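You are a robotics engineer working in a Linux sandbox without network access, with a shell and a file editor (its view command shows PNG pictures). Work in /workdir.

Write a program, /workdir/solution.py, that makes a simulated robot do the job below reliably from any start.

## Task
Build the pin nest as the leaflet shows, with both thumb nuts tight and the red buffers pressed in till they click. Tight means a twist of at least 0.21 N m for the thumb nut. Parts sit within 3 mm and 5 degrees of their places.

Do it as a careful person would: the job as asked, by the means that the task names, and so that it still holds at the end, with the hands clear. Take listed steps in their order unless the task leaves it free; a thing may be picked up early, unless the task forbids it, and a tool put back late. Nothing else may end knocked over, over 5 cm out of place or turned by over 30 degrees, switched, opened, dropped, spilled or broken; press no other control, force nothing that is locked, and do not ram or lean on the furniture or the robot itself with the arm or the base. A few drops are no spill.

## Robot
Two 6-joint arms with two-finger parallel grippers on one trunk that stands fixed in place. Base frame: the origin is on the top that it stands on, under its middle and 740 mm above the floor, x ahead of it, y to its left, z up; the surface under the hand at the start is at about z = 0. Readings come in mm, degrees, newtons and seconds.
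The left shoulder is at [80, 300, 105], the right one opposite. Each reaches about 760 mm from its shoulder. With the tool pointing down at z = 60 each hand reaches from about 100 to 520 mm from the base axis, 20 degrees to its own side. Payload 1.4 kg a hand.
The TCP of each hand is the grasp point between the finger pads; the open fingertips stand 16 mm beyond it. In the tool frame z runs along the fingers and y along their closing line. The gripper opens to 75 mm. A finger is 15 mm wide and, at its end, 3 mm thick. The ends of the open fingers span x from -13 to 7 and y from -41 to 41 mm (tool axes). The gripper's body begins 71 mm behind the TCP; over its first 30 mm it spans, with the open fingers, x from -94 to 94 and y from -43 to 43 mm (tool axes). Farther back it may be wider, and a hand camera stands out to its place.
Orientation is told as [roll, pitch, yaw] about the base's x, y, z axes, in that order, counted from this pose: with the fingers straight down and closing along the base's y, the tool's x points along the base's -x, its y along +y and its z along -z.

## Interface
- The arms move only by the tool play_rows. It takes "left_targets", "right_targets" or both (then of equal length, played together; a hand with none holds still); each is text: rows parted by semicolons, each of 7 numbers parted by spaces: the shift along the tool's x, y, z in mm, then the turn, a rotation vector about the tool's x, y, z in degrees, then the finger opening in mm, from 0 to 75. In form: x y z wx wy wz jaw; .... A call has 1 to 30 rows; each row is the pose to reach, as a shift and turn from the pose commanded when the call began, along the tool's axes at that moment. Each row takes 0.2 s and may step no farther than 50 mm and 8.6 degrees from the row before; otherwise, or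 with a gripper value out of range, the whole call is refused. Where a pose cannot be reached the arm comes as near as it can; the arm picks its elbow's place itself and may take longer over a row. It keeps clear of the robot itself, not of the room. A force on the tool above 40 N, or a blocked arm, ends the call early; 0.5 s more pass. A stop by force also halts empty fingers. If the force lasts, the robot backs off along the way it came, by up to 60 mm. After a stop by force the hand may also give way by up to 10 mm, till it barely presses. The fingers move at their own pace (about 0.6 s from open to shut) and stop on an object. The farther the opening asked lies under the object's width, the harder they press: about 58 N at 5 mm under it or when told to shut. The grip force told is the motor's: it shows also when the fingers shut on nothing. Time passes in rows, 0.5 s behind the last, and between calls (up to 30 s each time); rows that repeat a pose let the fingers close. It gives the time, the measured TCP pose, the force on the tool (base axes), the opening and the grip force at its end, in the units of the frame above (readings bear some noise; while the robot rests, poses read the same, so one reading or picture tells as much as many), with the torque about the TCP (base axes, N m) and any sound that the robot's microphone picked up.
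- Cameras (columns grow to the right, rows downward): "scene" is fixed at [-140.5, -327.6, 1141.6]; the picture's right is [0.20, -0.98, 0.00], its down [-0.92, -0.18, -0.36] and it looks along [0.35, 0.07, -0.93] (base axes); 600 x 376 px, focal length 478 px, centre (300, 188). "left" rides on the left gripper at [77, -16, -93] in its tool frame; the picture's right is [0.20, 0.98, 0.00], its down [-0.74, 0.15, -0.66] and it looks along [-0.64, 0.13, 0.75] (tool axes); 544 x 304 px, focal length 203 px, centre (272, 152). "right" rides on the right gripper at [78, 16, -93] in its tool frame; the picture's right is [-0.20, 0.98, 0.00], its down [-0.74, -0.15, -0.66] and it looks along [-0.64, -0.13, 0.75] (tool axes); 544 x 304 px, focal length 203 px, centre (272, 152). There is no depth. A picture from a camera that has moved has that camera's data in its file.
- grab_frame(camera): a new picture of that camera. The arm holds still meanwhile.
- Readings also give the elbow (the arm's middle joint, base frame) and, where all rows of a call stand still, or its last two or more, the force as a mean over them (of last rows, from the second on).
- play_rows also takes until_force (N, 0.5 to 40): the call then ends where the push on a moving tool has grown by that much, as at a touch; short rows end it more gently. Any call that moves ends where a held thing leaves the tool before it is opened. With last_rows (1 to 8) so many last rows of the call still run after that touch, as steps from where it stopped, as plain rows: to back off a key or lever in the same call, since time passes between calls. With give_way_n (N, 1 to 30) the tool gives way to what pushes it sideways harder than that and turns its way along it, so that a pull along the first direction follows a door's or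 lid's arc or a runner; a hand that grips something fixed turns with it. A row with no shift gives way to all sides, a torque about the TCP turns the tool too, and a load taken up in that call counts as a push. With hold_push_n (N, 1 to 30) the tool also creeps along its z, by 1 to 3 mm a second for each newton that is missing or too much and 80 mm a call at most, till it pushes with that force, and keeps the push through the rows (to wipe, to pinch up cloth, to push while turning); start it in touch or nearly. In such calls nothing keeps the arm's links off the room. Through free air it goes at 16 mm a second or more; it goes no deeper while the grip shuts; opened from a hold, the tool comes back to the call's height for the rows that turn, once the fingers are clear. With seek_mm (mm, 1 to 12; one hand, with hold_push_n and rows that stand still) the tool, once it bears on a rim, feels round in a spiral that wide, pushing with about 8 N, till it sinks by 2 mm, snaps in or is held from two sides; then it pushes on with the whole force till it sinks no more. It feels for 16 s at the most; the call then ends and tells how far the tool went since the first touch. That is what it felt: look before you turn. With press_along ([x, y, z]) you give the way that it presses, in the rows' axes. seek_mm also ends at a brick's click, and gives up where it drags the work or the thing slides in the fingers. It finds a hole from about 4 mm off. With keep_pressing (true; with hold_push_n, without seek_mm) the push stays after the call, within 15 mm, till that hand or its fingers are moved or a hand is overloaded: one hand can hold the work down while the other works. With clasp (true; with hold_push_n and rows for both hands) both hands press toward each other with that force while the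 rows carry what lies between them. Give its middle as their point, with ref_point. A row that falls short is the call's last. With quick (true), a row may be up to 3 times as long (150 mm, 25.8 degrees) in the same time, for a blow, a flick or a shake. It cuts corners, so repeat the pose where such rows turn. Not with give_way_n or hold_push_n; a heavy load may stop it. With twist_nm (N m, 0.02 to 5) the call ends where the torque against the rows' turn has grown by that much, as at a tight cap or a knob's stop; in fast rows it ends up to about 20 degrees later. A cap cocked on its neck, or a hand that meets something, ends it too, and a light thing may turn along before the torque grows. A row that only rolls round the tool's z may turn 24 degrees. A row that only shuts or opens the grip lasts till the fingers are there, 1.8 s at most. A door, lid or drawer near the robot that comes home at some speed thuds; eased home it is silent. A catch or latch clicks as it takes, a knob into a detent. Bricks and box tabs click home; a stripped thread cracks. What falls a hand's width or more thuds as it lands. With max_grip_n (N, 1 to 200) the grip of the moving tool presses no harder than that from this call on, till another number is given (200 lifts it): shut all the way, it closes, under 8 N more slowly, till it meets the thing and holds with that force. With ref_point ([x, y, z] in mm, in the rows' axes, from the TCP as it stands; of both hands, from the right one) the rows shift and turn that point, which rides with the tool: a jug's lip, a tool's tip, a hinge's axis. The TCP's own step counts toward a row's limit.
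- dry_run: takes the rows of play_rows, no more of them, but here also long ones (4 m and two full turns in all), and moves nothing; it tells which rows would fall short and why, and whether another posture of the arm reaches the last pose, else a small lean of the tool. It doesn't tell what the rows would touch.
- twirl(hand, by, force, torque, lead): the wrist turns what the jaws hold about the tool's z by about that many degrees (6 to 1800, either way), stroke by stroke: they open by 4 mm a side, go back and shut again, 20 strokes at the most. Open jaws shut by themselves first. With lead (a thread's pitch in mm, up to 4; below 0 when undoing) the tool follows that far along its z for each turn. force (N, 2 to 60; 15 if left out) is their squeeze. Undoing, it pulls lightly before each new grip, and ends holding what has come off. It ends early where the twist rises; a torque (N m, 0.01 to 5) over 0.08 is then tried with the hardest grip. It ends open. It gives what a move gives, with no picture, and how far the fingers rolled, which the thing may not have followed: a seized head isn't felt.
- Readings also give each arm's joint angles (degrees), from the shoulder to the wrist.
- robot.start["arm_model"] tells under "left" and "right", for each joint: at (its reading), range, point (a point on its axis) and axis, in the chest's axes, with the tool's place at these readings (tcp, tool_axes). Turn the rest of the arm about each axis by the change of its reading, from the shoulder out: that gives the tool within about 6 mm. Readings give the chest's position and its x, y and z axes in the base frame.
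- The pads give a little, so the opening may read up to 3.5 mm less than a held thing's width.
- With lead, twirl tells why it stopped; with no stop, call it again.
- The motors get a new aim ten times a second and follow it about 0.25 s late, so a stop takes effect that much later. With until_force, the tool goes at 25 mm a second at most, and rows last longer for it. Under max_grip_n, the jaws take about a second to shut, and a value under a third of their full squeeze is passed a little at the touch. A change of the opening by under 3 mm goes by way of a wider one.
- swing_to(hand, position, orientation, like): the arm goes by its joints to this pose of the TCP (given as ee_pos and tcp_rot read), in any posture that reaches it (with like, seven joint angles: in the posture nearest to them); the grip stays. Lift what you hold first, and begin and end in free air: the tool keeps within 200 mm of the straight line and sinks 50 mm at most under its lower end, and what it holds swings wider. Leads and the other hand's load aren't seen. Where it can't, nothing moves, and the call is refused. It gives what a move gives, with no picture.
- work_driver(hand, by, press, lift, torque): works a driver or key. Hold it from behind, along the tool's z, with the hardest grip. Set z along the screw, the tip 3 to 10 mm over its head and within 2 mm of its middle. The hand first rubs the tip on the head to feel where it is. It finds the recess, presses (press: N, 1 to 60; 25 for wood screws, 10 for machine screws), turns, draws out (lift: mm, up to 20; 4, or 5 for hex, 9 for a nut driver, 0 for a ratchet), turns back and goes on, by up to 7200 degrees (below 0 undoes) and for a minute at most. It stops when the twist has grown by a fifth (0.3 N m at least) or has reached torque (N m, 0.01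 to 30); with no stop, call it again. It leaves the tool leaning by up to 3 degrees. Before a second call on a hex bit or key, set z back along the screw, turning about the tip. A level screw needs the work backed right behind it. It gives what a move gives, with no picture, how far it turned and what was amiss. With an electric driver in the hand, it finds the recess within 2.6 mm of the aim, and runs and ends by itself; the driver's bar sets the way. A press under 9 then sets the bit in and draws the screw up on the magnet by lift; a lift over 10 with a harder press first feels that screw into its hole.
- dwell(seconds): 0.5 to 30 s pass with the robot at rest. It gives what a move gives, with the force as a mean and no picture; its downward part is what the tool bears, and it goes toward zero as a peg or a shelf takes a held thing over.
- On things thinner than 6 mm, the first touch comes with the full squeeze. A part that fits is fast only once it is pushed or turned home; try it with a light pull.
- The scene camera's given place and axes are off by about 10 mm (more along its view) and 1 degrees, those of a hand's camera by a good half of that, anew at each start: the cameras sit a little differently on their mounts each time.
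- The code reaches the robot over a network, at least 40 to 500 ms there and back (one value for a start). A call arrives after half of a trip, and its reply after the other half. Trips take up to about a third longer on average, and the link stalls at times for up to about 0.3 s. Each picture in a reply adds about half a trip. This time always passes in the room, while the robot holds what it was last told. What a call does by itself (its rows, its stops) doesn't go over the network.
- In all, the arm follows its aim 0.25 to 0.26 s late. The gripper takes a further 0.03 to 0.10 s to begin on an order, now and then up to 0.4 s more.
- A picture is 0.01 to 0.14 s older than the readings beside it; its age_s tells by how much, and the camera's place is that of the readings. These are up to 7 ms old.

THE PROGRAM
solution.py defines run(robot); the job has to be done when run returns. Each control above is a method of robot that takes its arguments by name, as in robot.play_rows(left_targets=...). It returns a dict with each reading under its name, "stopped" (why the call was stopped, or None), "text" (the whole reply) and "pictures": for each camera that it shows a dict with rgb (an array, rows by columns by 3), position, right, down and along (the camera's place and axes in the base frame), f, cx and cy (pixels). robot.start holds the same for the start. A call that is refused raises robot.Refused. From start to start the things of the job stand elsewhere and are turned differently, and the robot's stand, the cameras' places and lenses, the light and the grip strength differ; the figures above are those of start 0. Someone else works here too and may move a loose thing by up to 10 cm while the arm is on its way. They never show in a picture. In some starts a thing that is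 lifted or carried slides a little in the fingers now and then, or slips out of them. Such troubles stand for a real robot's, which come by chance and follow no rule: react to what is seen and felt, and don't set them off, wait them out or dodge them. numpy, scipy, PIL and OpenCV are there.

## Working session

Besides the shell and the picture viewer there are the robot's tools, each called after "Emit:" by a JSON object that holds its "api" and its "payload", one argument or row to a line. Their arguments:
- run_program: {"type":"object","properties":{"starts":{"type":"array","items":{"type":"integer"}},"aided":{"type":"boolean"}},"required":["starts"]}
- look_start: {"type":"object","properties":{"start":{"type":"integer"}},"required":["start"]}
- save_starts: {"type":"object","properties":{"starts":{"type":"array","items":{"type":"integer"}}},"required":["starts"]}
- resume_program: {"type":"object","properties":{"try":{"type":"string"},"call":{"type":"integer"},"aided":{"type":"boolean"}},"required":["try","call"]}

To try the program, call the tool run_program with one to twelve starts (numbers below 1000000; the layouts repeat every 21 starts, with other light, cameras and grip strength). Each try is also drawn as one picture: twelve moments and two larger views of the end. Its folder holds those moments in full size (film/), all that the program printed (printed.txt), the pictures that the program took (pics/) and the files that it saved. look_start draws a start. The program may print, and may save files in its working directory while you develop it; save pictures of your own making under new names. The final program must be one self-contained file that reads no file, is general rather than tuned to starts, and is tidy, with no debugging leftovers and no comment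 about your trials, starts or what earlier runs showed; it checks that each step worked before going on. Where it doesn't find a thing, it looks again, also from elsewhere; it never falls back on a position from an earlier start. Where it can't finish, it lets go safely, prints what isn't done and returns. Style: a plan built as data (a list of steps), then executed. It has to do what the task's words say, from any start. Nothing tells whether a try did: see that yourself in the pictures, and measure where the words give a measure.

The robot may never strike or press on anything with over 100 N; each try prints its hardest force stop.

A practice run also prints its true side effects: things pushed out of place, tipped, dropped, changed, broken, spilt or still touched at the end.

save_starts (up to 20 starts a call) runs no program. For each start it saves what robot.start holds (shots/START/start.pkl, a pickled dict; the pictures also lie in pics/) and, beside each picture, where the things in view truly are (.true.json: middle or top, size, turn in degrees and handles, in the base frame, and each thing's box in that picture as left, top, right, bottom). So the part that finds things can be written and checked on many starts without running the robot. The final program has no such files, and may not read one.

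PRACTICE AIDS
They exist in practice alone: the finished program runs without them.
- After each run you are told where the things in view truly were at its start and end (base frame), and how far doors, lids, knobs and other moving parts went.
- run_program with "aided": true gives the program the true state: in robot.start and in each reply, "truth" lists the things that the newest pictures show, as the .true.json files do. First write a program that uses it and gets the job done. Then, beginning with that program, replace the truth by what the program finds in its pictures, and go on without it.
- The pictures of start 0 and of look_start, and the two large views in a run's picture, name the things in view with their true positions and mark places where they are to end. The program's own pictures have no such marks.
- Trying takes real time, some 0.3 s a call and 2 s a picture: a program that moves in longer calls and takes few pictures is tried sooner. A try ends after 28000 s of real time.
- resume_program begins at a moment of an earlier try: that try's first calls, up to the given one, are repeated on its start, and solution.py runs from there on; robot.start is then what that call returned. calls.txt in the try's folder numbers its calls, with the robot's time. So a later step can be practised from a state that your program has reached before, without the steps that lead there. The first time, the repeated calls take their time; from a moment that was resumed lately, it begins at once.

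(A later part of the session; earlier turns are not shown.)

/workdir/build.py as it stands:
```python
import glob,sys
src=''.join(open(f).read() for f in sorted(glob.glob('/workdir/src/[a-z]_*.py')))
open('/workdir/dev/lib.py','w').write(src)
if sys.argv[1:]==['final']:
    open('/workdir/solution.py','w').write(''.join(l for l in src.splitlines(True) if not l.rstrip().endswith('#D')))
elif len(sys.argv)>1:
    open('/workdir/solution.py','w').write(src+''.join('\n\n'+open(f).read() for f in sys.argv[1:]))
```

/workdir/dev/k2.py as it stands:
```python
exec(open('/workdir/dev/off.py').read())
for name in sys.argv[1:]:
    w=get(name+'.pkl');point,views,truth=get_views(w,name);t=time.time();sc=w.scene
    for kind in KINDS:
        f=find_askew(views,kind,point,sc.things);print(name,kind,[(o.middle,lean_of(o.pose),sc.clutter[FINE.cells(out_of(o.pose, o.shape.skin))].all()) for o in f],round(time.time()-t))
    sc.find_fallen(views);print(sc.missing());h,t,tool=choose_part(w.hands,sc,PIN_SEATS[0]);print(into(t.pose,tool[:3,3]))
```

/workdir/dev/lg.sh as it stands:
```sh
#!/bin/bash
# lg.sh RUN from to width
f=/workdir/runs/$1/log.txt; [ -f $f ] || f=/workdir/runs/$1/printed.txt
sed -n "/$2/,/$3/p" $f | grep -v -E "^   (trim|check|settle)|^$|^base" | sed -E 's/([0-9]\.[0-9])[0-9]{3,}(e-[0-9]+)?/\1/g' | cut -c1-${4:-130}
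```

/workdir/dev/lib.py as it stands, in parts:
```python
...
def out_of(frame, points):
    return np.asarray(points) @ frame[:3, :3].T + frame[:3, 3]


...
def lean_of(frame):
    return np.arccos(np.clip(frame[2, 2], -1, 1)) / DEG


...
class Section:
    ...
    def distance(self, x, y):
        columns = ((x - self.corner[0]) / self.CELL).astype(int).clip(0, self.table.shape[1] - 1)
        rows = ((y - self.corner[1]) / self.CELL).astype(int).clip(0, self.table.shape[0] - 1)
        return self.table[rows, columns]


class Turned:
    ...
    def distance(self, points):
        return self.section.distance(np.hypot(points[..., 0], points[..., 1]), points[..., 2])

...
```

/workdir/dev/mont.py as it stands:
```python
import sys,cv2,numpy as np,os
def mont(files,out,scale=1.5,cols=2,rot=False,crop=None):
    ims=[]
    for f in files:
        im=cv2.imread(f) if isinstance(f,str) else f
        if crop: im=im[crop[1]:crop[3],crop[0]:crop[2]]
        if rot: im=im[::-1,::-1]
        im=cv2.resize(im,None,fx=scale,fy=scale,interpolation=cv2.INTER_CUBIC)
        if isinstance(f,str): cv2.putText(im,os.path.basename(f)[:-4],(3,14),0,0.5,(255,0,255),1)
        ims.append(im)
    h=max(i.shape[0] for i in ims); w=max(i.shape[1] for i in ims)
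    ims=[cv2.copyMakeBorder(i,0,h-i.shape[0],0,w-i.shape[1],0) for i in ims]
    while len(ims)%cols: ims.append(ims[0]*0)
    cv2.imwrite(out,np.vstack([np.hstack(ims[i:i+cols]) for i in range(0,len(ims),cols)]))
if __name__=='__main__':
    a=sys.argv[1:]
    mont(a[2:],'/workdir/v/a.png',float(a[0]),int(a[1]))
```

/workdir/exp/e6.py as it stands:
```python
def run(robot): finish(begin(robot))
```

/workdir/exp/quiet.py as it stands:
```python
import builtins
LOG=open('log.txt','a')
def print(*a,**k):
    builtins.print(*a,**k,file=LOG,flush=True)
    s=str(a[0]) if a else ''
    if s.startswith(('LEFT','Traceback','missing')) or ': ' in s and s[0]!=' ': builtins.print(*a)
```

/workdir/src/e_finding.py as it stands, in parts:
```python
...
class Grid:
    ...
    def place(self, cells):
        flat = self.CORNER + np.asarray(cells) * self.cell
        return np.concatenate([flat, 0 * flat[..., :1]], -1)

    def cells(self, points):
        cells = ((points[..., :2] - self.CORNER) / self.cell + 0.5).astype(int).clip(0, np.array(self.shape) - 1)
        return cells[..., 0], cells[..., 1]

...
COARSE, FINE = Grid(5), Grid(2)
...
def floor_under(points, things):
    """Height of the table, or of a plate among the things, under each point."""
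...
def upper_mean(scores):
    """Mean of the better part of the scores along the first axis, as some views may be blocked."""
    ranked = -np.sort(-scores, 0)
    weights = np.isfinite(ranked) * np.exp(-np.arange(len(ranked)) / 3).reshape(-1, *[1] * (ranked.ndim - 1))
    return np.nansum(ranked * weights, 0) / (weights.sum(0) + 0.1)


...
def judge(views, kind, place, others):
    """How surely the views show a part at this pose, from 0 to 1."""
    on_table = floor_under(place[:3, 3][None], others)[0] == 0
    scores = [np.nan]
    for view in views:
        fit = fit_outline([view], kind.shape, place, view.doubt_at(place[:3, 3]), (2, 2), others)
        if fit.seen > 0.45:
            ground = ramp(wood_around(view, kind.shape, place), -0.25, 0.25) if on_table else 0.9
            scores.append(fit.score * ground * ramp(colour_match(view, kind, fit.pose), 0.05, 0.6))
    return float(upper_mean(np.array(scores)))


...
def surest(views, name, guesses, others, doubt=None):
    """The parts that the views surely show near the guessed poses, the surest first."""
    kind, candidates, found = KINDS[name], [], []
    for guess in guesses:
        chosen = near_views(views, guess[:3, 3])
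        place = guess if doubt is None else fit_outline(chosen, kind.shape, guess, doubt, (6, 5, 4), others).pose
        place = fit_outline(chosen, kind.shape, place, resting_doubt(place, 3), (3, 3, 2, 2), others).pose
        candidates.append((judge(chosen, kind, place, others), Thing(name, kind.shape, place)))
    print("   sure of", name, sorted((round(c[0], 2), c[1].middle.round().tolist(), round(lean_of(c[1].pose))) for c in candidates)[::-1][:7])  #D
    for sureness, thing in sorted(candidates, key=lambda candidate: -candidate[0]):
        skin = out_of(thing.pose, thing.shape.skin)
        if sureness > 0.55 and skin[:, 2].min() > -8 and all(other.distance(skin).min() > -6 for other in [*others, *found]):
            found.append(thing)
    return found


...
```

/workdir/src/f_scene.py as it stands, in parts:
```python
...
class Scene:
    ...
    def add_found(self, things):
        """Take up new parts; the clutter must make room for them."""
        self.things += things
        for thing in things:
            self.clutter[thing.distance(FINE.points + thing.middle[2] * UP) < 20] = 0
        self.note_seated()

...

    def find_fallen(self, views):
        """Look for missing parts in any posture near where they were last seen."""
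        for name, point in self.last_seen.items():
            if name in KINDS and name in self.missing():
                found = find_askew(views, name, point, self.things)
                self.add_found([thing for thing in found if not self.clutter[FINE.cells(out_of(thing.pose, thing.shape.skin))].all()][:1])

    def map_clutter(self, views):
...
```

View /workdir/v/a.png

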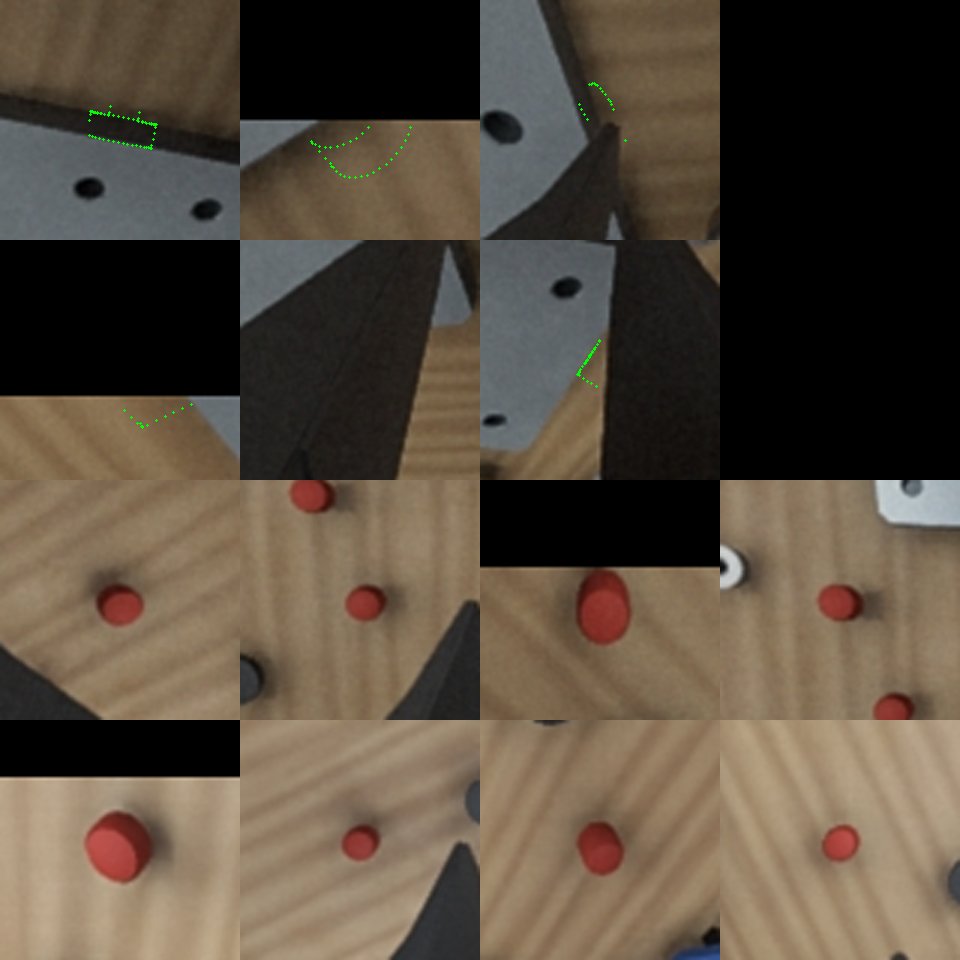

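```bash
cd /workdir && python3 - <<'E'
def sub(p,a,b):
    s=open(p).read();assert s.count(a)==1,(p,a,s.count(a));open(p,'w').write(s.replace(a,b))
p='src/e_finding.py'
sub(p,"""        if sureness > 0.55 and skin[:, 2].min() > -8 and all(other.distance(skin).min() > -6 for other in [*others, *found]):
""","""        clear = all(other.distance(skin).min() > -6 and other.distance(thing.middle) > 2 for other in [*others, *found])
        if sureness > 0.55 and skin[:, 2].min() > -8 and clear:
""")
sub(p,'''    """How surely the views show a part at this pose, from 0 to 1."""
    on_table = floor_under(place[:3, 3][None], others)[0] == 0
    scores = [np.nan]
''','''    """How surely the views show a part at this pose, from 0 to 1; one view alone can only vouch for one that stands."""
    on_table = floor_under(place[:3, 3][None], others)[0] == 0
    scores = []
''')
sub(p,"    return float(upper_mean(np.array(scores)))","    return float(upper_mean(np.array(scores + [0] * (1 + (lean_of(place) > 3) - len(scores)))))")
sub('src/f_scene.py',"""                self.add_found([thing for thing in found if not self.clutter[FINE.cells(out_of(thing.pose, thing.shape.skin))].all()][:1])
""","""                self.add_found([thing for thing in found if self.share_in_clutter(thing) < 0.6][:1])
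""")
sub('src/f_scene.py',"""    def find_fallen(self""","""    def share_in_clutter(self, thing):
        return np.mean(self.clutter[FINE.cells(out_of(thing.pose, thing.shape.skin))] > 0)

    def find_fallen(self""")
sub('dev/k2.py',"sc.clutter[FINE.cells(out_of(o.pose, o.shape.skin))].all()","sc.share_in_clutter(o)")
E
python3 build.py; export OMP_NUM_THREADS=1; python3 dev/k2.py 037_start94/d0237_search | grep -v "sure of"| cut -c1-250 & python3 dev/s1.py 036_start75 036_start77 036_start78 | cut -c1-200; wait
```

```text
037_start94/d0237_search brass pin [(array([336.15, 331.34,  20.43]), np.float64(73.09064119767547), np.float64(0.14285714285714285))] 3
037_start94/d0237_search steel pin [] 10
037_start94/d0237_search sleeve [] 15
037_start94/d0237_search nut [] 19
037_start94/d0237_search buffer [] 21
Counter()
   chose 62.961420322708875 left [336.15 331.34  20.43] lean 73.09064119767547 tilt 74.99999999999999 spin -5.4442784787271865e-14
[-5.8   0.05 49.85]
036_start75 off [-0.  2. -0.] missing {} [] lowest [(0.56, 'steel pin', 2), (0.56, 'steel pin', 2), (0.56, 'steel pin', 2)] far 4
036_start77 off [ 6.  0. -0.] missing {} [] lowest [(0.71, 'steel pin', 2), (0.73, 'steel pin', 1), (0.74, 'steel pin', 1)] far 2
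036_start78 off [-0. -2. -0.] missing {} [] lowest [(0.67, 'steel pin', 2), (0.7, 'steel pin', 2), (0.71, 'steel pin', 1)] far 3
```

```bash
cd /workdir && python3 build.py exp/dbg.py exp/quiet.py exp/e6.py && rm -rf runs/038_start1{06,07,08,09,12,13,14,16,18,21,22}
```

```text
(no output)
```

Emit:
{"api": "run_program", "payload": {
  "starts": [115,117,120,127,128,129],
  "aided": true
}}

```text
start 115: the program ran to its end; ended at 647 s after 358 calls; force stops 0; side effects: none; picture: runs/039_start115/film.png
truly, at the start (base frame, mm): brass datum pin middle [503.0, 114.0, 16.0], turned -83.0 degrees; steel nest pin middle [158.0, 50.0, 35.0], turned 78.0 degrees; steel nest pin middle [209.0, 201.0, 35.0], turned 110.0 degrees; steel nest pin middle [426.0, 12.0, 35.0], turned -156.0 degrees; steel nest pin middle [189.0, -33.0, 35.0], turned -56.0 degrees; steel nest pin middle [421.0, 288.0, 35.0], turned -126.0 degrees; steel nest pin middle [107.0, -32.0, 35.0], turned 99.0 degrees; keeper plate middle [378.0, -369.0, 20.0], turned -94.0 degrees; spacer sleeve middle [282.0, -311.0, 6.0], turned 73.0 degrees; thumb nut middle [276.0, -252.0, 8.0], turned -135.0 degrees; push-in buffer middle [537.0, -407.0, 15.0], turned 90.0 degrees; push-in buffer middle [189.0, -286.0, 15.0], turned 74.0 degrees; red light module middle [350.0, 365.0, 15.0], turned -90.0 degrees; plate rest middle [378.0, -369.0, 8.0], turned -94.0 degrees; white light module middle [300.0, 365.0, 15.0], turned -90.0 degrees; white light module middle [350.0, 415.0, 15.0], turned -90.0 degrees
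truly, at the end (base frame, mm): brass datum pin middle [310.0, -100.0, 41.0], turned 154.0 degrees; steel nest pin middle [346.0, -80.0, 41.0], turned 4.0 degrees; steel nest pin middle [274.0, -79.0, 41.0], turned 49.0 degrees; steel nest pin middle [310.0, -142.0, 41.0], turned -170.0 degrees; steel nest pin middle [310.0, -59.0, 41.0], turned -25.0 degrees; steel nest pin middle [274.0, -121.0, 41.0], turned 173.0 degrees; steel nest pin middle [346.0, -121.0, 41.0], turned -37.0 degrees; keeper plate middle [312.0, -56.0, 63.0], turned 87.0 degrees; spacer sleeve middle [310.0, -195.0, 24.0], turned 102.0 degrees; spacer sleeve middle [310.0, -5.0, 24.0], turned -103.0 degrees; thumb nut middle [276.0, -252.0, 8.0], turned -135.0 degrees; push-in buffer middle [537.0, -407.0, 15.0], turned 90.0 degrees; push-in buffer middle [189.0, -286.0, 15.0], turned 74.0 degrees; white light module middle [300.0, 365.0, 15.0], turned -90.0 degrees; red light module middle [250.0, 365.0, 15.0], turned -90.0 degrees; red light module middle [300.0, 415.0, 15.0], turned -90.0 degrees
missing {}
keeper over the pins: the base is not where it was
keeper over the pins: there is no room to put the keeper down
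keeper over the pins: there is no room to put the keeper down
keeper over the pins: there is no room to put the keeper down
keeper over the pins: there is no room to put the keeper down
keeper over the pins: there is no room to put the keeper down
keeper over the pins: there is no room to put the keeper down
keeper over the pins: there is no room to put the keeper down
keeper over the pins: there is no room to put the keeper down
LEFT ['keeper over the pins', 'thumb nut 1 on its stud', 'thumb nut 1 tight', 'thumb nut 2 on its stud', 'thumb nut 2 tight', 'buffer 1 in its hole', 'buffer 1 clicked home', 'buffer 2 in its hole', 'buffer 2 clicked home'] real 834

start 117: the program ran to its end; ended at 1028 s after 535 calls; force stops 0; side effects: none; picture: runs/039_start117/film.png
truly, at the start (base frame, mm): brass datum pin middle [28.0, 145.0, 35.0], turned 77.0 degrees; steel nest pin middle [151.0, 191.0, 35.0], turned 134.0 degrees; steel nest pin middle [70.0, 379.0, 56.0], turned -84.0 degrees; steel nest pin middle [317.0, 469.0, 17.0], turned 6.0 degrees; steel nest pin middle [401.0, 193.0, 35.0], turned 6.0 degrees; steel nest pin middle [387.0, 90.0, 35.0], turned -86.0 degrees; keeper plate middle [351.0, -225.0, 20.0], turned -82.0 degrees; spacer sleeve middle [139.0, 60.0, 6.0], turned -97.0 degrees; spacer sleeve middle [123.0, -84.0, 6.0], turned 96.0 degrees; thumb nut middle [376.0, -57.0, 8.0], turned -89.0 degrees; push-in buffer middle [195.0, -155.0, 15.0], turned -12.0 degrees; thumb nut middle [126.0, -195.0, 8.0], turned 10.0 degrees; push-in buffer middle [176.0, -100.0, 15.0], turned 110.0 degrees; pin holder middle [302.0, 326.0, 9.0], turned -82.0 degrees; plate rest middle [351.0, -225.0, 8.0], turned -82.0 degrees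; buffer holder middle [195.0, -285.0, 8.0], turned -90.0 degrees
truly, at the end (base frame, mm): brass datum pin middle [260.0, 50.0, 41.0], turned 123.0 degrees; steel nest pin middle [296.0, 71.0, 41.0], turned 149.0 degrees; steel nest pin middle [-48.0, 450.0, 16.0], turned 129.0 degrees; steel nest pin middle [296.0, 29.0, 41.0], turned -160.0 degrees; steel nest pin middle [260.0, 92.0, 41.0], turned -9.0 degrees; steel nest pin middle [260.0, 8.0, 41.0], turned 33.0 degrees; keeper plate middle [351.0, -225.0, 20.0], turned -82.0 degrees; spacer sleeve middle [139.0, 60.0, 6.0], turned -97.0 degrees; spacer sleeve middle [123.0, -84.0, 6.0], turned 96.0 degrees; thumb nut middle [376.0, -57.0, 8.0], turned -89.0 degrees; push-in buffer middle [195.0, -155.0, 15.0], turned -12.0 degrees; thumb nut middle [126.0, -195.0, 8.0], turned 10.0 degrees; push-in buffer middle [176.0, -100.0, 15.0], turned 110.0 degrees; pin holder middle [302.0, 326.0, 9.0], turned -82.0 degrees; white light module middle [250.0, 517.0, 15.0], turned -88.0 degrees; red light module middle [300.0, 520.0, 15.0], turned -89.0 degrees
missing {'steel pin': 1}
steel pin 2 in its hole: the steel pin is not where it was
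steel pin 5 in its hole: something is in the way to the steel pin
steel pin 5 in its hole: the steel pin is not where it was
steel pin 5 in its hole: something is in the way to the steel pin
steel pin 5 in its hole: the steel pin is not where it was
steel pin 5 in its hole: the hand does not get to the steel pin
steel pin 5 in its hole: the hand does not get to the steel pin
steel pin 5 in its hole: the steel pin is not where it was
steel pin 5 in its hole: the hand does not get to the steel pin
steel pin 5 in its hole: the hand does not get to the steel pin
LEFT ['steel pin 5 in its hole', 'steel pin 6 in its hole', 'sleeve 1 on its stud', 'sleeve 2 on its stud', 'keeper over the pins', 'thumb nut 1 on its stud', 'thumb nut 1 tight', 'thumb nut 2 on its stud', 'thumb nut 2 tight', 'buffer 1 in its hole', 'buffer 1 clicked home', 'buffer 2 in its hole', 'buffer 2 clicked home'] real 1290

start 120: the program ran to its end; ended at 977 s after 490 calls; force stops 0; side effects: none; picture: runs/039_start120/film.png
truly, at the start (base frame, mm): brass datum pin middle [175.0, 116.0, 35.0], turned 92.0 degrees; steel nest pin middle [452.0, 162.0, 35.0], turned -156.0 degrees; steel nest pin middle [343.0, 51.0, 35.0], turned -3.0 degrees; steel nest pin middle [455.0, -26.0, 35.0], turned 4.0 degrees; steel nest pin middle [155.0, 210.0, 16.0], turned -82.0 degrees; steel nest pin middle [166.0, 57.0, 35.0], turned -24.0 degrees; keeper plate middle [377.0, -346.0, 20.0], turned -91.0 degrees; spacer sleeve middle [253.0, -251.0, 6.0], turned -18.0 degrees; spacer sleeve middle [439.0, -168.0, 6.0], turned -112.0 degrees; thumb nut middle [493.0, -370.0, 8.0], turned -68.0 degrees; push-in buffer middle [206.0, -158.0, 15.0], turned 108.0 degrees; thumb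 nut middle [124.0, -64.0, 8.0], turned 30.0 degrees; push-in buffer middle [129.0, -481.0, 15.0], turned -169.0 degrees; plate rest middle [377.0, -346.0, 8.0], turned -91.0 degrees; red light module middle [350.0, 365.0, 15.0], turned -90.0 degrees; white light module middle [300.0, 365.0, 15.0], turned -90.0 degrees
truly, at the end (base frame, mm): brass datum pin middle [310.0, -100.0, 41.0], turned 61.0 degrees; steel nest pin middle [310.0, -141.0, 41.0], turned -142.0 degrees; steel nest pin middle [346.0, -79.0, 41.0], turned -78.0 degrees; steel nest pin middle [346.0, -121.0, 41.0], turned 48.0 degrees; steel nest pin middle [274.0, -121.0, 41.0], turned 42.0 degrees; steel nest pin middle [274.0, -79.0, 41.0], turned 101.0 degrees; steel nest pin middle [310.0, -59.0, 41.0], turned -41.0 degrees; keeper plate middle [310.0, -100.0, 34.0], turned 90.0 degrees; spacer sleeve middle [310.0, -196.0, 24.0], turned 11.0 degrees; thumb nut middle [310.0, -5.0, 46.0], turned 11.0 degrees; push-in buffer middle [263.0, -6.0, 23.0], turned -164.0 degrees; thumb nut middle [310.0, -195.0, 45.0], turned 21.0 degrees; push-in buffer middle [263.0, -194.0, 23.0], turned -22.0 degrees; white light module middle [300.0, 365.0, 15.0], turned -90.0 degrees; red light module middle [250.0, 365.0, 15.0], turned -90.0 degrees; red light module middle [300.0, 415.0, 15.0], turned -90.0 degrees
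missing {}
LEFT [] real 1726

start 127: the program ran to its end; ended at 1338 s after 611 calls; force stops 0; side effects: none; picture: runs/039_start127/film.png
truly, at the start (base frame, mm): brass datum pin middle [438.0, 91.0, 35.0], turned 149.0 degrees; steel nest pin middle [118.0, 458.0, 16.0], turned 77.0 degrees; steel nest pin middle [386.0, 397.0, 35.0], turned 125.0 degrees; steel nest pin middle [283.0, 511.0, 16.0], turned 134.0 degrees; steel nest pin middle [419.0, 221.0, 35.0], turned -15.0 degrees; steel nest pin middle [422.0, 161.0, 35.0], turned -87.0 degrees; keeper plate middle [400.0, -147.0, 20.0], turned -83.0 degrees; spacer sleeve middle [200.0, 93.0, 6.0], turned -18.0 degrees; spacer sleeve middle [231.0, -85.0, 6.0], turned -160.0 degrees; thumb nut middle [228.0, -347.0, 8.0], turned -68.0 degrees; push-in buffer middle [86.0, -96.0, 15.0], turned 108.0 degrees; thumb nut middle [196.0, 149.0, 8.0], turned 92.0 degrees; push-in buffer middle [464.0, 30.0, 15.0], turned -109.0 degrees; plate rest middle [400.0, -147.0, 8.0], turned -83.0 degrees; buffer holder middle [245.0, -235.0, 8.0], turned -90.0 degrees; pin holder middle [243.0, 369.0, 9.0], turned -101.0 degrees
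truly, at the end (base frame, mm): brass datum pin middle [310.0, 100.0, 41.0], turned 134.0 degrees; steel nest pin middle [274.0, 79.0, 41.0], turned -123.0 degrees; steel nest pin middle [310.0, 142.0, 41.0], turned 19.0 degrees; steel nest pin middle [274.0, 121.0, 41.0], turned 109.0 degrees; steel nest pin middle [310.0, 58.0, 41.0], turned -166.0 degrees; steel nest pin middle [346.0, 121.0, 41.0], turned -15.0 degrees; steel nest pin middle [346.0, 79.0, 41.0], turned -132.0 degrees; keeper plate middle [310.0, 100.0, 34.0], turned -90.0 degrees; spacer sleeve middle [310.0, 5.0, 24.0], turned 73.0 degrees; thumb nut middle [310.0, 195.0, 46.0], turned 158.0 degrees; push-in buffer middle [263.0, 6.0, 23.0], turned 152.0 degrees; thumb nut middle [310.0, 5.0, 45.0], turned 157.0 degrees; push-in buffer middle [200.0, 10.0, 9.0], turned -94.0 degrees; pin holder middle [243.0, 369.0, 9.0], turned -101.0 degrees; white light module middle [300.0, 565.0, 15.0], turned -90.0 degrees; red light module middle [250.0, 565.0, 15.0], turned -90.0 degrees
missing {}
buffer 2 in its hole: the buffer is not where it was
buffer 2 in its hole: the fingers missed the buffer
buffer 2 in its hole: the right hand cannot go there in a straight line
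buffer 2 in its hole: the buffer is not where it was
buffer 2 in its hole: the buffer is not where it was
buffer 2 in its hole: the buffer is not where it was
solution.py:416: RuntimeWarning: invalid value encountered in cast
  corners = self.project(out_of(tool, finger_corners(side, jaw))).astype(np.int32)
solution.py:674: RuntimeWarning: invalid value encountered in cast
  cells = ((points[..., :2] - self.CORNER) / self.cell + 0.5).astype(int).clip(0, np.array(self.shape) - 1)
solution.py:412: RuntimeWarning: invalid value encountered in cast
  pixels = (pixels + 0.5).clip(0, [columns - 1, rows - 1]).astype(int)
Traceback (most recent call last):
  File "solution.py", line 2289, in finish
    try: carry_out(w)
         ~~~~~~~~~^^^
  File "solution.py", line 2203, in carry_out
    shop.recover(step.seat, upset)
    ~~~~~~~~~~~~^^^^^^^^^^^^^^^^^^
  File "solution.py", line 2157, in recover
    self.search(point)
    ~~~~~~~~~~~^^^^^^^
  File "solution.py", line 1765, in search
    scene.take_stock(views, length((FINE.points - point)[..., :2]) < 180)
    ~~~~~~~~~~~~~~~~^^^^^^^^^^^^^^^^^^^^^^^^^^^^^^^^^^^^^^^^^^^^^^^^^^^^^
  File "solution.py", line 1087, in take_stock
    self.add_found(find_parts(views, self.missing(), self.things, region & (self.clutter == 0)))
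                   ~~~~~~~~~~^^^^^^^^^^^^^^^^^^^^^^^^^^^^^^^^^^^^^^^^^^^^^^^^^^^^^^^^^^^^^^^^^^
  File "solution.py", line 924, in find_parts
    foreign, count = fused(views, unlike_wood, 12)
                     ~~~~~^^^^^^^^^^^^^^^^^^^^^^^^
  File "solution.py", line 816, in fused
    window, tint, shown = FINE.seen_by(view, heights)
                          ~~~~~~~~~~~~^^^^^^^^^^^^^^^
  File "solution.py", line 684, in seen_by
    return window, sample(picture.tint, pixels), picture.shows(pixels) & (length((points - picture.eye)[..., :2]) < span)
                                                 ~~~~~~~~~~~~~^^^^^^^^
  File "solution.py", line 413, in shows
    return self.free[pixels[..., 1], pixels[..., 0]] > 0
           ~~~~~~~~~^^^^^^^^^^^^^^^^^^^^^^^^^^^^^^^^
IndexError: index -9223372036854775808 is out of bounds for axis 0 with size 304

start 128: the program ran to its end; ended at 823 s after 429 calls; force stops 0; side effects: none; picture: runs/039_start128/film.png
truly, at the start (base frame, mm): brass datum pin middle [444.0, -132.0, 35.0], turned 47.0 degrees; steel nest pin middle [145.0, 180.0, 16.0], turned 134.0 degrees; steel nest pin middle [443.0, 94.0, 35.0], turned -74.0 degrees; steel nest pin middle [438.0, -49.0, 35.0], turned 144.0 degrees; steel nest pin middle [86.0, -10.0, 35.0], turned 179.0 degrees; steel nest pin middle [354.0, 299.0, 35.0], turned 9.0 degrees; steel nest pin middle [145.0, 248.0, 35.0], turned -169.0 degrees; keeper plate middle [408.0, -377.0, 20.0], turned -85.0 degrees; spacer sleeve middle [161.0, -158.0, 6.0], turned 106.0 degrees; spacer sleeve middle [256.0, -365.0, 6.0], turned -92.0 degrees; thumb nut middle [144.0, -228.0, 8.0], turned -80.0 degrees; push-in buffer middle [197.0, -515.0, 15.0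], turned -126.0 degrees; thumb nut middle [165.0, -34.0, 8.0], turned 15.0 degrees; push-in buffer middle [210.0, -214.0, 15.0], turned -126.0 degrees; red light module middle [350.0, 365.0, 15.0], turned -90.0 degrees; plate rest middle [408.0, -377.0, 8.0], turned -85.0 degrees
truly, at the end (base frame, mm): brass datum pin middle [310.0, -100.0, 41.0], turned 64.0 degrees; steel nest pin middle [274.0, -121.0, 41.0], turned -169.0 degrees; steel nest pin middle [346.0, -121.0, 41.0], turned -107.0 degrees; steel nest pin middle [346.0, -79.0, 41.0], turned 114.0 degrees; steel nest pin middle [310.0, -141.0, 41.0], turned 75.0 degrees; steel nest pin middle [310.0, -58.0, 41.0], turned -82.0 degrees; steel nest pin middle [145.0, 248.0, 35.0], turned -169.0 degrees; keeper plate middle [408.0, -377.0, 20.0], turned -85.0 degrees; spacer sleeve middle [161.0, -158.0, 6.0], turned 106.0 degrees; thumb nut middle [144.0, -228.0, 8.0], turned -80.0 degrees; push-in buffer middle [197.0, -515.0, 15.0], turned -126.0 degrees; thumb nut middle [165.0, -34.0, 8.0], turned 15.0 degrees; push-in buffer middle [210.0, -214.0, 15.0], turned -126.0 degrees; red light module middle [250.0, 365.0, 15.0], turned -90.0 degrees; red light module middle [250.0, 415.0, 15.0], turned -90.0 degrees; white light module middle [300.0, 365.0, 15.0], turned -90.0 degrees
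missing {}
steel pin 6 in its hole: something is in the way to the steel pin
steel pin 6 in its hole: something is in the way to the steel pin
steel pin 6 in its hole: something is in the way to the steel pin
steel pin 6 in its hole: something is in the way to the steel pin
steel pin 6 in its hole: something is in the way to the steel pin
steel pin 6 in its hole: the steel pin is not where it was
steel pin 6 in its hole: the steel pin is not where it was
steel pin 6 in its hole: the hand does not get to the steel pin
steel pin 6 in its hole: the steel pin is not where it was
LEFT ['steel pin 6 in its hole', 'sleeve 1 on its stud', 'sleeve 2 on its stud', 'keeper over the pins', 'thumb nut 1 on its stud', 'thumb nut 1 tight', 'thumb nut 2 on its stud', 'thumb nut 2 tight', 'buffer 1 in its hole', 'buffer 1 clicked home', 'buffer 2 in its hole', 'buffer 2 clicked home'] real 932

start 129: the program ran to its end; ended at 1032 s after 506 calls; force stops 0; side effects: none; picture: runs/039_start129/film.png
truly, at the start (base frame, mm): brass datum pin middle [301.0, 91.0, 35.0], turned 54.0 degrees; steel nest pin middle [124.0, 49.0, 35.0], turned 2.0 degrees; steel nest pin middle [99.0, -48.0, 35.0], turned -73.0 degrees; steel nest pin middle [139.0, -209.0, 35.0], turned 114.0 degrees; steel nest pin middle [136.0, -137.0, 35.0], turned -116.0 degrees; steel nest pin middle [448.0, -109.0, 35.0], turned -131.0 degrees; keeper plate middle [396.0, -618.0, 20.0], turned -100.0 degrees; spacer sleeve middle [191.0, -232.0, 6.0], turned -1.0 degrees; spacer sleeve middle [425.0, -333.0, 6.0], turned 96.0 degrees; thumb nut middle [120.0, -699.0, 8.0], turned -169.0 degrees; thumb nut middle [433.0, -248.0, 8.0], turned -116.0 degrees; push-in buffer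 middle [153.0, -352.0, 15.0], turned -28.0 degrees; window cover middle [385.0, 330.0, 8.0], turned -90.0 degrees; white light module middle [350.0, 215.0, 15.0], turned -90.0 degrees; nest base middle [310.0, -300.0, 24.0], turned -90.0 degrees; red light module middle [300.0, 215.0, 15.0], turned -90.0 degrees
truly, at the end (base frame, mm): brass datum pin middle [310.0, -300.0, 41.0], turned -6.0 degrees; steel nest pin middle [310.0, -342.0, 41.0], turned 168.0 degrees; steel nest pin middle [310.0, -259.0, 41.0], turned 118.0 degrees; steel nest pin middle [346.0, -321.0, 41.0], turned 167.0 degrees; steel nest pin middle [274.0, -279.0, 41.0], turned -53.0 degrees; steel nest pin middle [346.0, -280.0, 41.0], turned -175.0 degrees; steel nest pin middle [274.0, -321.0, 41.0], turned -120.0 degrees; keeper plate middle [310.0, -300.0, 34.0], turned -90.0 degrees; spacer sleeve middle [309.0, -395.0, 24.0], turned 68.0 degrees; thumb nut middle [310.0, -205.0, 46.0], turned 63.0 degrees; push-in buffer middle [263.0, -394.0, 23.0], turned -98.0 degrees; thumb nut middle [310.0, -395.0, 45.0], turned -65.0 degrees; push-in buffer middle [263.0, -206.0, 23.0], turned -12.0 degrees; ring light housing middle [240.0, 330.0, 14.0], turned -90.0 degrees; nest base middle [310.0, -300.0, 24.0], turned -90.0 degrees; window cover middle [385.0, 330.0, 8.0], turned -90.0 degrees
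missing {}
steel pin 6 in its hole: the steel pin does not sit in its place
buffer 2 clicked home: the buffer has not clicked
LEFT [] real 1840
```

```bash
cd /workdir; bash dev/lg.sh 039_start115 "== keeper over the pins  t" "upset" 150 | head -24; ls runs/039_start115/t*.jpg | tail -4; bash dev/lg.sh 039_start128 "== steel pin 6" "LEFT" 150 | head -60
```

```text
== keeper over the pins  t 584.9 call 328 real 751
   chose 18.8 right [ 373.76 -370.11   19.91] lean 0.0 tilt -5.7 spin -0.0
   #114 part score 0.79 seen 0.34 moved [-1.01  1.8   1.29  0.36  0.31  0.53]
   #115 part score 0.77 seen 0.39 moved [-1.18 -1.74  0.22  0.15 -0.09 -0.27]
   off by [-0.27  0.49 -1.61]
   width 33.9 57.4
   #116 held score 0.75 seen 0.32 moved [ 1.81 -0.24  0.24 -0.01 -0.14 -0.24]
   grip [81.37  0.96 12.46] 0.0
   #117 held score 0.77 seen 0.33 moved [ 0.12  0.02 -0.91  0.58 -0.23  0.19]
   #118 held score 0.76 seen 0.33 moved [ 0.04  0.04 -0.05  0.04  0.03  0.03]
   #119 base score 0.41 seen 0.12 moved [ 1.56 -1.22  0.43 -0.13 -0.21 -0.07]
keeper over the pins: the base is not where it was
== keeper over the pins upset t 616.3 call 345 real 791
runs/039_start115/t116_held.jpg
runs/039_start115/t117_held.jpg
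runs/039_start115/t118_held.jpg
runs/039_start115/t119_base.jpg
== steel pin 6 in its hole  t 497.3 call 258 real 625
   chose 437.5 left [143.62 247.24  36.12] lean 0.1 tilt 9.5 spin -0.0
   #84 part score 0.78 seen 1.00 moved [-2.13  0.38  0.91  0.19  0.26  0.  ]
steel pin 6 in its hole: something is in the way to the steel pin
== steel pin 6 in its hole upset t 506.0 call 262 real 634
   searched [141.41 247.15  72.97] 1 missing {}
== steel pin 6 in its hole  t 513.0 call 267 real 640
   chose 470.8 left [141.65 247.5   37.03] lean 0.3 tilt 3.6 spin 0.1
   #85 part score 0.82 seen 1.00 moved [-0.96 -0.61  0.55  0.02  0.09 -0.  ]
steel pin 6 in its hole: something is in the way to the steel pin
== steel pin 6 in its hole upset t 520.9 call 270 real 647
   searched [141.07 246.99  73.22] 2 missing {}
== steel pin 6 in its hole  t 532.0 call 278 real 658
   chose 486.0 left [140.75 246.88  37.58] lean 0.4 tilt 1.5 spin 0.1
   #86 part score 0.80 seen 1.00 moved [-0.34 -0.06  0.14 -0.09 -0.01  0.  ]
steel pin 6 in its hole: something is in the way to the steel pin
== steel pin 6 in its hole upset t 540.9 call 281 real 666
   searched [138.74 247.03  80.87] 2 missing {}
== steel pin 6 in its hole  t 551.0 call 289 real 676
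   chose 530.4 left [140.41 246.87  37.72] lean 0.4 tilt 1.5 spin 0.1
   #87 part score 0.82 seen 1.00 moved [ 2.87  2.22  0.09  0.04 -0.63  0.  ]
steel pin 6 in its hole: something is in the way to the steel pin
== steel pin 6 in its hole upset t 556.2 call 292 real 682
   searched [170.53 231.83 142.4 ] 3 missing {}
== steel pin 6 in its hole  t 570.2 call 303 real 696
   chose 537.1 left [142.89 249.06  37.81] lean 0.2 tilt -10.0 spin 0.1
   #88 part score 0.83 seen 0.64 moved [-1.4   0.2  -0.28  0.02  0.04  0.  ]
steel pin 6 in its hole: something is in the way to the steel pin
== steel pin 6 in its hole upset t 578.4 call 306 real 703
   searched [104.87 210.45  79.8 ] 2 missing {}
== steel pin 6 in its hole  t 591.1 call 315 real 715
   chose 562.8 left [141.52 249.26  37.54] lean 0.1 tilt 1.8 spin 0.0
   #89 part score 0.85 seen 0.50 moved [-1.75 -0.45  0.23  0.06 -0.01  0.  ]
   #90 part score 0.00 seen 0.00 moved [0. 0. 0. 0. 0. 0.]
steel pin 6 in its hole: the steel pin is not where it was
== steel pin 6 in its hole upset t 600.3 call 322 real 724
   sure of steel pin [(0.48, [144.0, 252.0, 35.0], 0), (0.32, [148.0, 259.0, 36.0], 0), (0.23, [259.0, 274.0, 35.0], 0), (0.21, [159.0, 266.0, 36.0], 
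   sure of steel pin [(0.26, [166.0, 281.0, 16.0], 99), (0.24, [163.0, 268.0, 16.0], 97), (0.24, [44.0, 214.0, 35.0], 100), (0.23, [62.0, 208.0, 37.0]
   searched [112.44 182.49  63.86] 3 missing {'steel pin': 1}
   sure of steel pin [(0.54, [144.0, 252.0, 35.0], 0), (0.4, [144.0, 262.0, 34.0], 0), (0.34, [486.0, -154.0, 34.0], 0), (0.32, [144.0, 237.0, 35.0], 
   sure of steel pin [(0.3, [275.0, -98.0, 33.0], 100), (0.27, [228.0, 380.0, 16.0], 100), (0.2, [226.0, 416.0, 16.0], 99), (0.17, [225.0, 400.0, 15.0
   swept; missing {'steel pin': 1}
   sure of steel pin [(0.7, [144.0, 246.0, 35.0], 0), (0.4, [151.0, 256.0, 35.0], 0), (0.39, [487.0, -152.0, 33.0], 0), (0.33, [262.0, -99.0, 53.0], 0
   swept; missing {}
== steel pin 6 in its hole  t 732.9 call 386 real 851
   chose 444.2 left [144.   246.41  35.16] lean 0.0 tilt 9.9 spin 0.0
   #91 part score 0.44 seen 0.51 moved [-6.22  0.2  -0.09 -0.02 -0.02  0.02]
steel pin 6 in its hole: the steel pin is not where it was
== steel pin 6 in its hole upset t 740.9 call 388 real 859
   searched [132.89 193.17 103.17] 3 missing {}
== steel pin 6 in its hole  t 759.9 call 399 real 875
   chose 460.0 left [144.   246.41  35.16] lean 0.0 tilt -10.0 spin 0.0
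   #92 part score 0.80 seen 0.61 moved [ 0.03 -0.16  0.23 -0.11  0.26  0.  ]
   #93 part score 0.74 seen 0.73 moved [-0.08  1.61  1.43 -0.3   0.01  0.  ]
   off by [-42.64 -95.78  30.17]
steel pin 6 in its hole: the hand does not get to the steel pin
== steel pin 6 in its hole upset t 782.4 call 412 real 893
   searched [106.35 152.27  72.99] 3 missing {}
== steel pin 6 in its hole  t 809.6 call 424 real 919
   chose 500.2 left [144.12 248.12  36.81] lean 0.4 tilt 9.9 spin -0.2
```

```bash
cd /workdir && grep -l dry_run exp/*.py dev/*.py; grep -l -i "fall short\|falls short\|fell short" runs/*/printed.txt | head; sed -n 260,263p runs/039_start128/calls.txt | cut -c1-500; python3 dev/mont.py 0.5 2 runs/039_start115/t118_held.jpg runs/039_start115/t119_base.jpg runs/039_start128/t084_part.jpg runs/039_start128/t090_part.jpg
```

```text
exp/e1.py
exp/e13.py
exp/e14.py
runs/004_start7/printed.txt
runs/008_start16/printed.txt
runs/031_start16/printed.txt
260 504.1 s play_rows
261 504.3 s grab_frame
262 506.0 s play_rows
263 507.1 s play_rows
```

View /workdir/v/a.png

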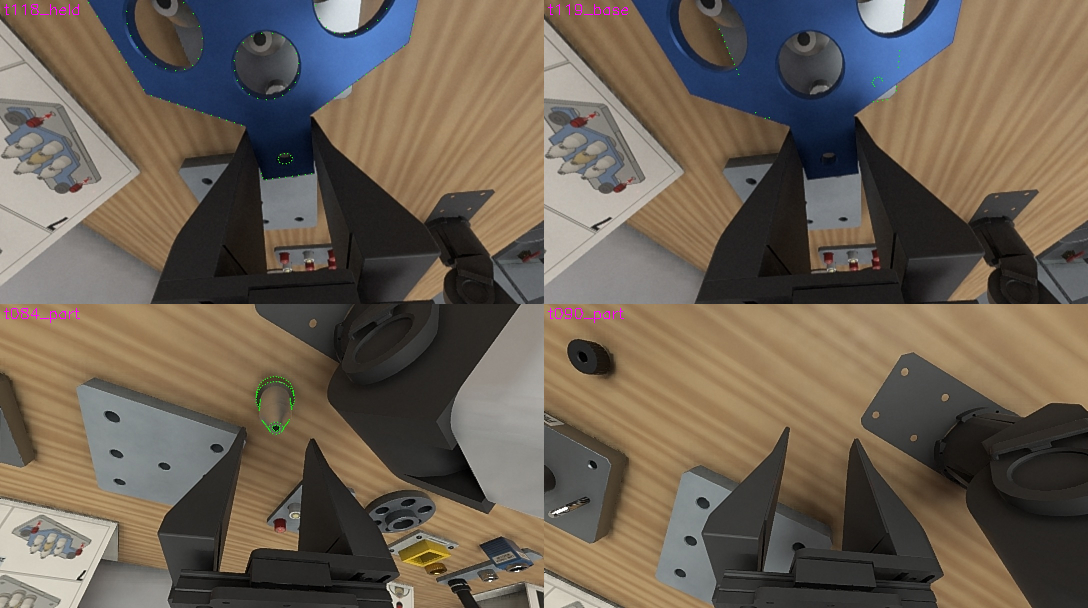

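```bash
cd /workdir && cat exp/e14.py | cut -c1-260; grep -h -i "short" runs/031_start16/printed.txt | cut -c1-420 | head -5; tail -42 runs/031_start16/printed.txt | cut -c1-170 | head -30; bash dev/lg.sh 039_start127 "== buffer 2" "Trace" 140 | grep -v "sure of" | head -50
```

```text
def run(robot):
    hands=[Hand(robot,n) for n in SIDES]
    for h in hands: h.follow([np.array([h.joints[0], -5, 90, 78, 90, 0]), PARKED], rest=0)
    sc=Scene([h.model for h in hands]);rng=np.random.default_rng(1);out=[]
    while len(out)<620:
        h=hands[len(out)%2]
        mast=len(out)>=480
        c=np.zeros(3) if mast else arm_foot(h.side)*[1,1,0]
        p=c+rot_z(rng.uniform(-100,100))@[rng.uniform(70,230),0,0]+rng.choice([12,43,43,60,100,140])*UP
        t=tool_pose(p,heading(p-arm_foot(h.side))+rng.uniform(-150,150),rng.choice([0,0,10,-10,20,-20,30,38]))
        j=joints_for(h.side,t)
        if joint_room(j)<3: continue
        gap=sc.clearance(h.points(j,45))
        if gap<1: continue
        st=step_between(pose(),inverse(h.command)@t)
        a=robot.dry_run(**{h.name+'_targets':' '.join('%.2f'%v for v in (*st,45))})
        out.append((h.side,t,j,gap,mast,a['text']))
    pickle.dump(out,open('probe.pkl','wb'));print(len(out))
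110 -54 20 [ 54. -50. 152.  58.  90.  -0.] left hand would fall short: row 1 (row 1: the arm would meet the robot's body; short by 102.0 mm and 21.0 degrees; no clear posture reaches the last pose from here) ['stopped', 'text', 'left hand would fall short', 'truth', 'pictures']
130 -54 20 [ 54. -44. 150.  54.  90.   0.] left hand would fall short: row 1 (row 1: the arm would meet the robot's body; short by 90.0 mm and 19.0 degrees; no clear posture reaches the last pose from here; it does with the tool turned by [29.0, -4.0, 7.0] degrees about the base axes) ['stopped', 'text', 'left hand would fall short', 'truth', 'pictures']
90 -54 0 [ 54. -30. 145.  65.  90.   0.] left hand would fall short: row 1 (row 1: the arm would meet the robot's body; short by 87.0 mm and 16.0 degrees; no clear posture reaches the last pose from here) ['stopped', 'text', 'left hand would fall short', 'truth', 'pictures']
110 -54 0 [ 54. -25. 143.  62.  90.   0.] left hand would fall short: row 1 (row 1: the arm would meet the robot's body; short by 75.0 mm and 14.0 degrees; no clear posture reaches the last pose from here; it does with the tool turned by [30.0, -5.0, 0.0] degrees about the base axes) ['stopped', 'text', 'left hand would fall short', 'truth', 'pictures']
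130 -54 0 [ 54. -20. 140.  60.  90.   0.] left hand would fall short: row 1 (row 1: the arm would meet the robot's body; short by 58.0 mm and 11.0 degrees; no clear posture reaches the last pose from here; it does with the tool turned by [12.0, 9.0, 0.0] degrees about the base axes) ['stopped', 'text', 'left hand would fall short', 'truth', 'pictures']
110 -54 20 [ 54. -50. 152.  58.  90.  -0.] left hand would fall short: row 1 (row 1: the arm would meet the robot's body; short by 102.0 mm and 21.0 degrees; no clear pos
130 -54 20 [ 54. -44. 150.  54.  90.   0.] left hand would fall short: row 1 (row 1: the arm would meet the robot's body; short by 90.0 mm and 19.0 degrees; no clear post
90 -54 0 [ 54. -30. 145.  65.  90.   0.] left hand would fall short: row 1 (row 1: the arm would meet the robot's body; short by 87.0 mm and 16.0 degrees; no clear postur
110 -54 0 [ 54. -25. 143.  62.  90.   0.] left hand would fall short: row 1 (row 1: the arm would meet the robot's body; short by 75.0 mm and 14.0 degrees; no clear postu
130 -54 0 [ 54. -20. 140.  60.  90.   0.] left hand would fall short: row 1 (row 1: the arm would meet the robot's body; short by 58.0 mm and 11.0 degrees; no clear postu
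110 -144 0 [ 76. -35. 147.  67.  90. -68.] left hand would fall short: row 1 (row 1: the arm would meet the robot's body; short by 43.0 mm and 21.0 degrees; no clear post
90 -144 0 [ 80. -40. 149.  71.  90. -64.] left hand would fall short: row 1 (row 1: the arm would meet the robot's body; short by 64.0 mm and 30.0 degrees; no clear postu
250 -54 0 [ 54.   8. 115.  57.  90.   0.] every row is in reach ['stopped', 'text', 'every row is in reach', 'truth', 'pictures']
== buffer 2 in its hole  t 1059.7 call 488 real 1854
   chose 31.6 left [460.67  30.82  13.66] lean 0.1 tilt 10.0 spin 0.1
   #186 part score 0.72 seen 1.00 moved [ 2.2   0.3   0.13 -0.01 -0.02  0.01]
   #187 part score 0.33 seen 1.00 moved [ 0.24 -0.06  0.26 -0.01  0.03  0.  ]
buffer 2 in its hole: the buffer is not where it was
== buffer 2 in its hole upset t 1075.8 call 494 real 1869
   searched [461.23  33.55  36.25] 3 missing {}
   truth buffer [469.0, 29.0, 9.0] tilt 90 ours (array([463.,  31.,  14.]), 0)
== buffer 2 in its hole  t 1096.1 call 505 real 1887
   chose 53.8 left [462.86  31.12  13.78] lean 0.1 tilt -6.7 spin -0.1
   #188 part score 0.57 seen 1.00 moved [ 8.82 -5.99 -0.27 -0.01 -0.02 -0.02]
   #189 part score 0.52 seen 1.00 moved [ 1.02 -0.39 -0.5  -0.02 -0.13 -0.01]
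   off by [-0.84 -0.98  1.07]
   width 0.0 43.6
buffer 2 in its hole: the fingers missed the buffer
== buffer 2 in its hole upset t 1116.8 call 514 real 1904
   searched [474.84  21.83  34.8 ] 3 missing {}
   truth buffer [481.0, 56.0, 9.0] tilt 90 ours (array([476.,  56.,  11.]), 91)
== buffer 2 in its hole  t 1138.6 call 525 real 1924
   chose 419.5 left [476.47  56.25  10.97] lean 91.4 tilt 110.0 spin 11.9
   #190 part score 0.77 seen 1.00 moved [-0.44 -1.14 -0.41 -0.69 -1.81 -0.61]
   #191 part score 0.67 seen 1.00 moved [ 0.47 -0.42  0.82  0.9   2.78  3.09]
   off by [-0.37 -0.23  0.84]
   width 16.4 57.2
   #192 held score 0.75 seen 0.58 moved [ 0.66  0.89  0.4   0.53  1.25 -0.16]
   grip [20.03  0.15  5.99] 114.3
   relay 94 95.3 [178.81  -2.64  22.44]
   #193 held score 0.72 seen 0.58 moved [ 0.04 -0.92 -0.81  0.17 -0.04 -0.01]
   #194 part score 0.74 seen 1.00 moved [-0.62  0.99 -0.45 -3.59  0.82 -2.75]
   chose 74.7 right [177.9    3.17   9.32] lean 90.3 tilt -48.0 spin -1.9
   #195 part score 0.77 seen 1.00 moved [ 2.69  0.4   0.15  0.9  -0.2   0.99]
   #196 part score 0.68 seen 1.00 moved [-1.23 -0.96  0.96 -1.21  0.31 -2.29]
   off by [0.44 0.19 1.14]
   width 16.4 57.4
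   #197 held score 0.87 seen 0.34 moved [ 0.22 -0.04 -0.4  -0.92  0.17  0.09]
   grip [-15.01  -1.12  28.66] -46.9
   #198 held score 0.92 seen 0.37 moved [-0.13 -0.16  0.49 -0.15  0.32  0.09]
   #199 base score 0.91 seen 0.38 moved [-0.5  -0.74  1.59  0.06  0.1   0.06]
   foot from entry [ 2.4  -5.25 76.49] [ 2.89 -6.21]
   #200 held score 0.92 seen 0.37 moved [ 0.06  0.01  0.01 -0.21 -0.21  0.05]
   #201 base score 0.92 seen 0.31 moved [ 1.05 -0.75  0.38 -0.23  0.05  0.09]
   foot from entry [ 1.81 -4.34 59.03] [ 2.64 -8.95]
   landed [ 17.89 -40.71  39.95]
   #202 held score 0.85 seen 0.35 moved [-0.06  0.05 -0.24 -0.24 -0.25 -0.02]
   #203 base score 0.95 seen 0.09 moved [-2.61 -0.06 -0.83 -0.05  0.2   0.3 ]
   foot from entry [ 19.98 -41.03  40.52] [ 26.16 -40.16]
buffer 2 in its hole: the right hand cannot go there in a straight line
== buffer 2 in its hole upset t 1244.9 call 573 real 2050
   relay 0 46.9 [163.09  -6.86  30.27]
   #204 held score 0.95 seen 0.35 moved [-0.14  0.23  0.19  0.5   0.38  0.06]
```

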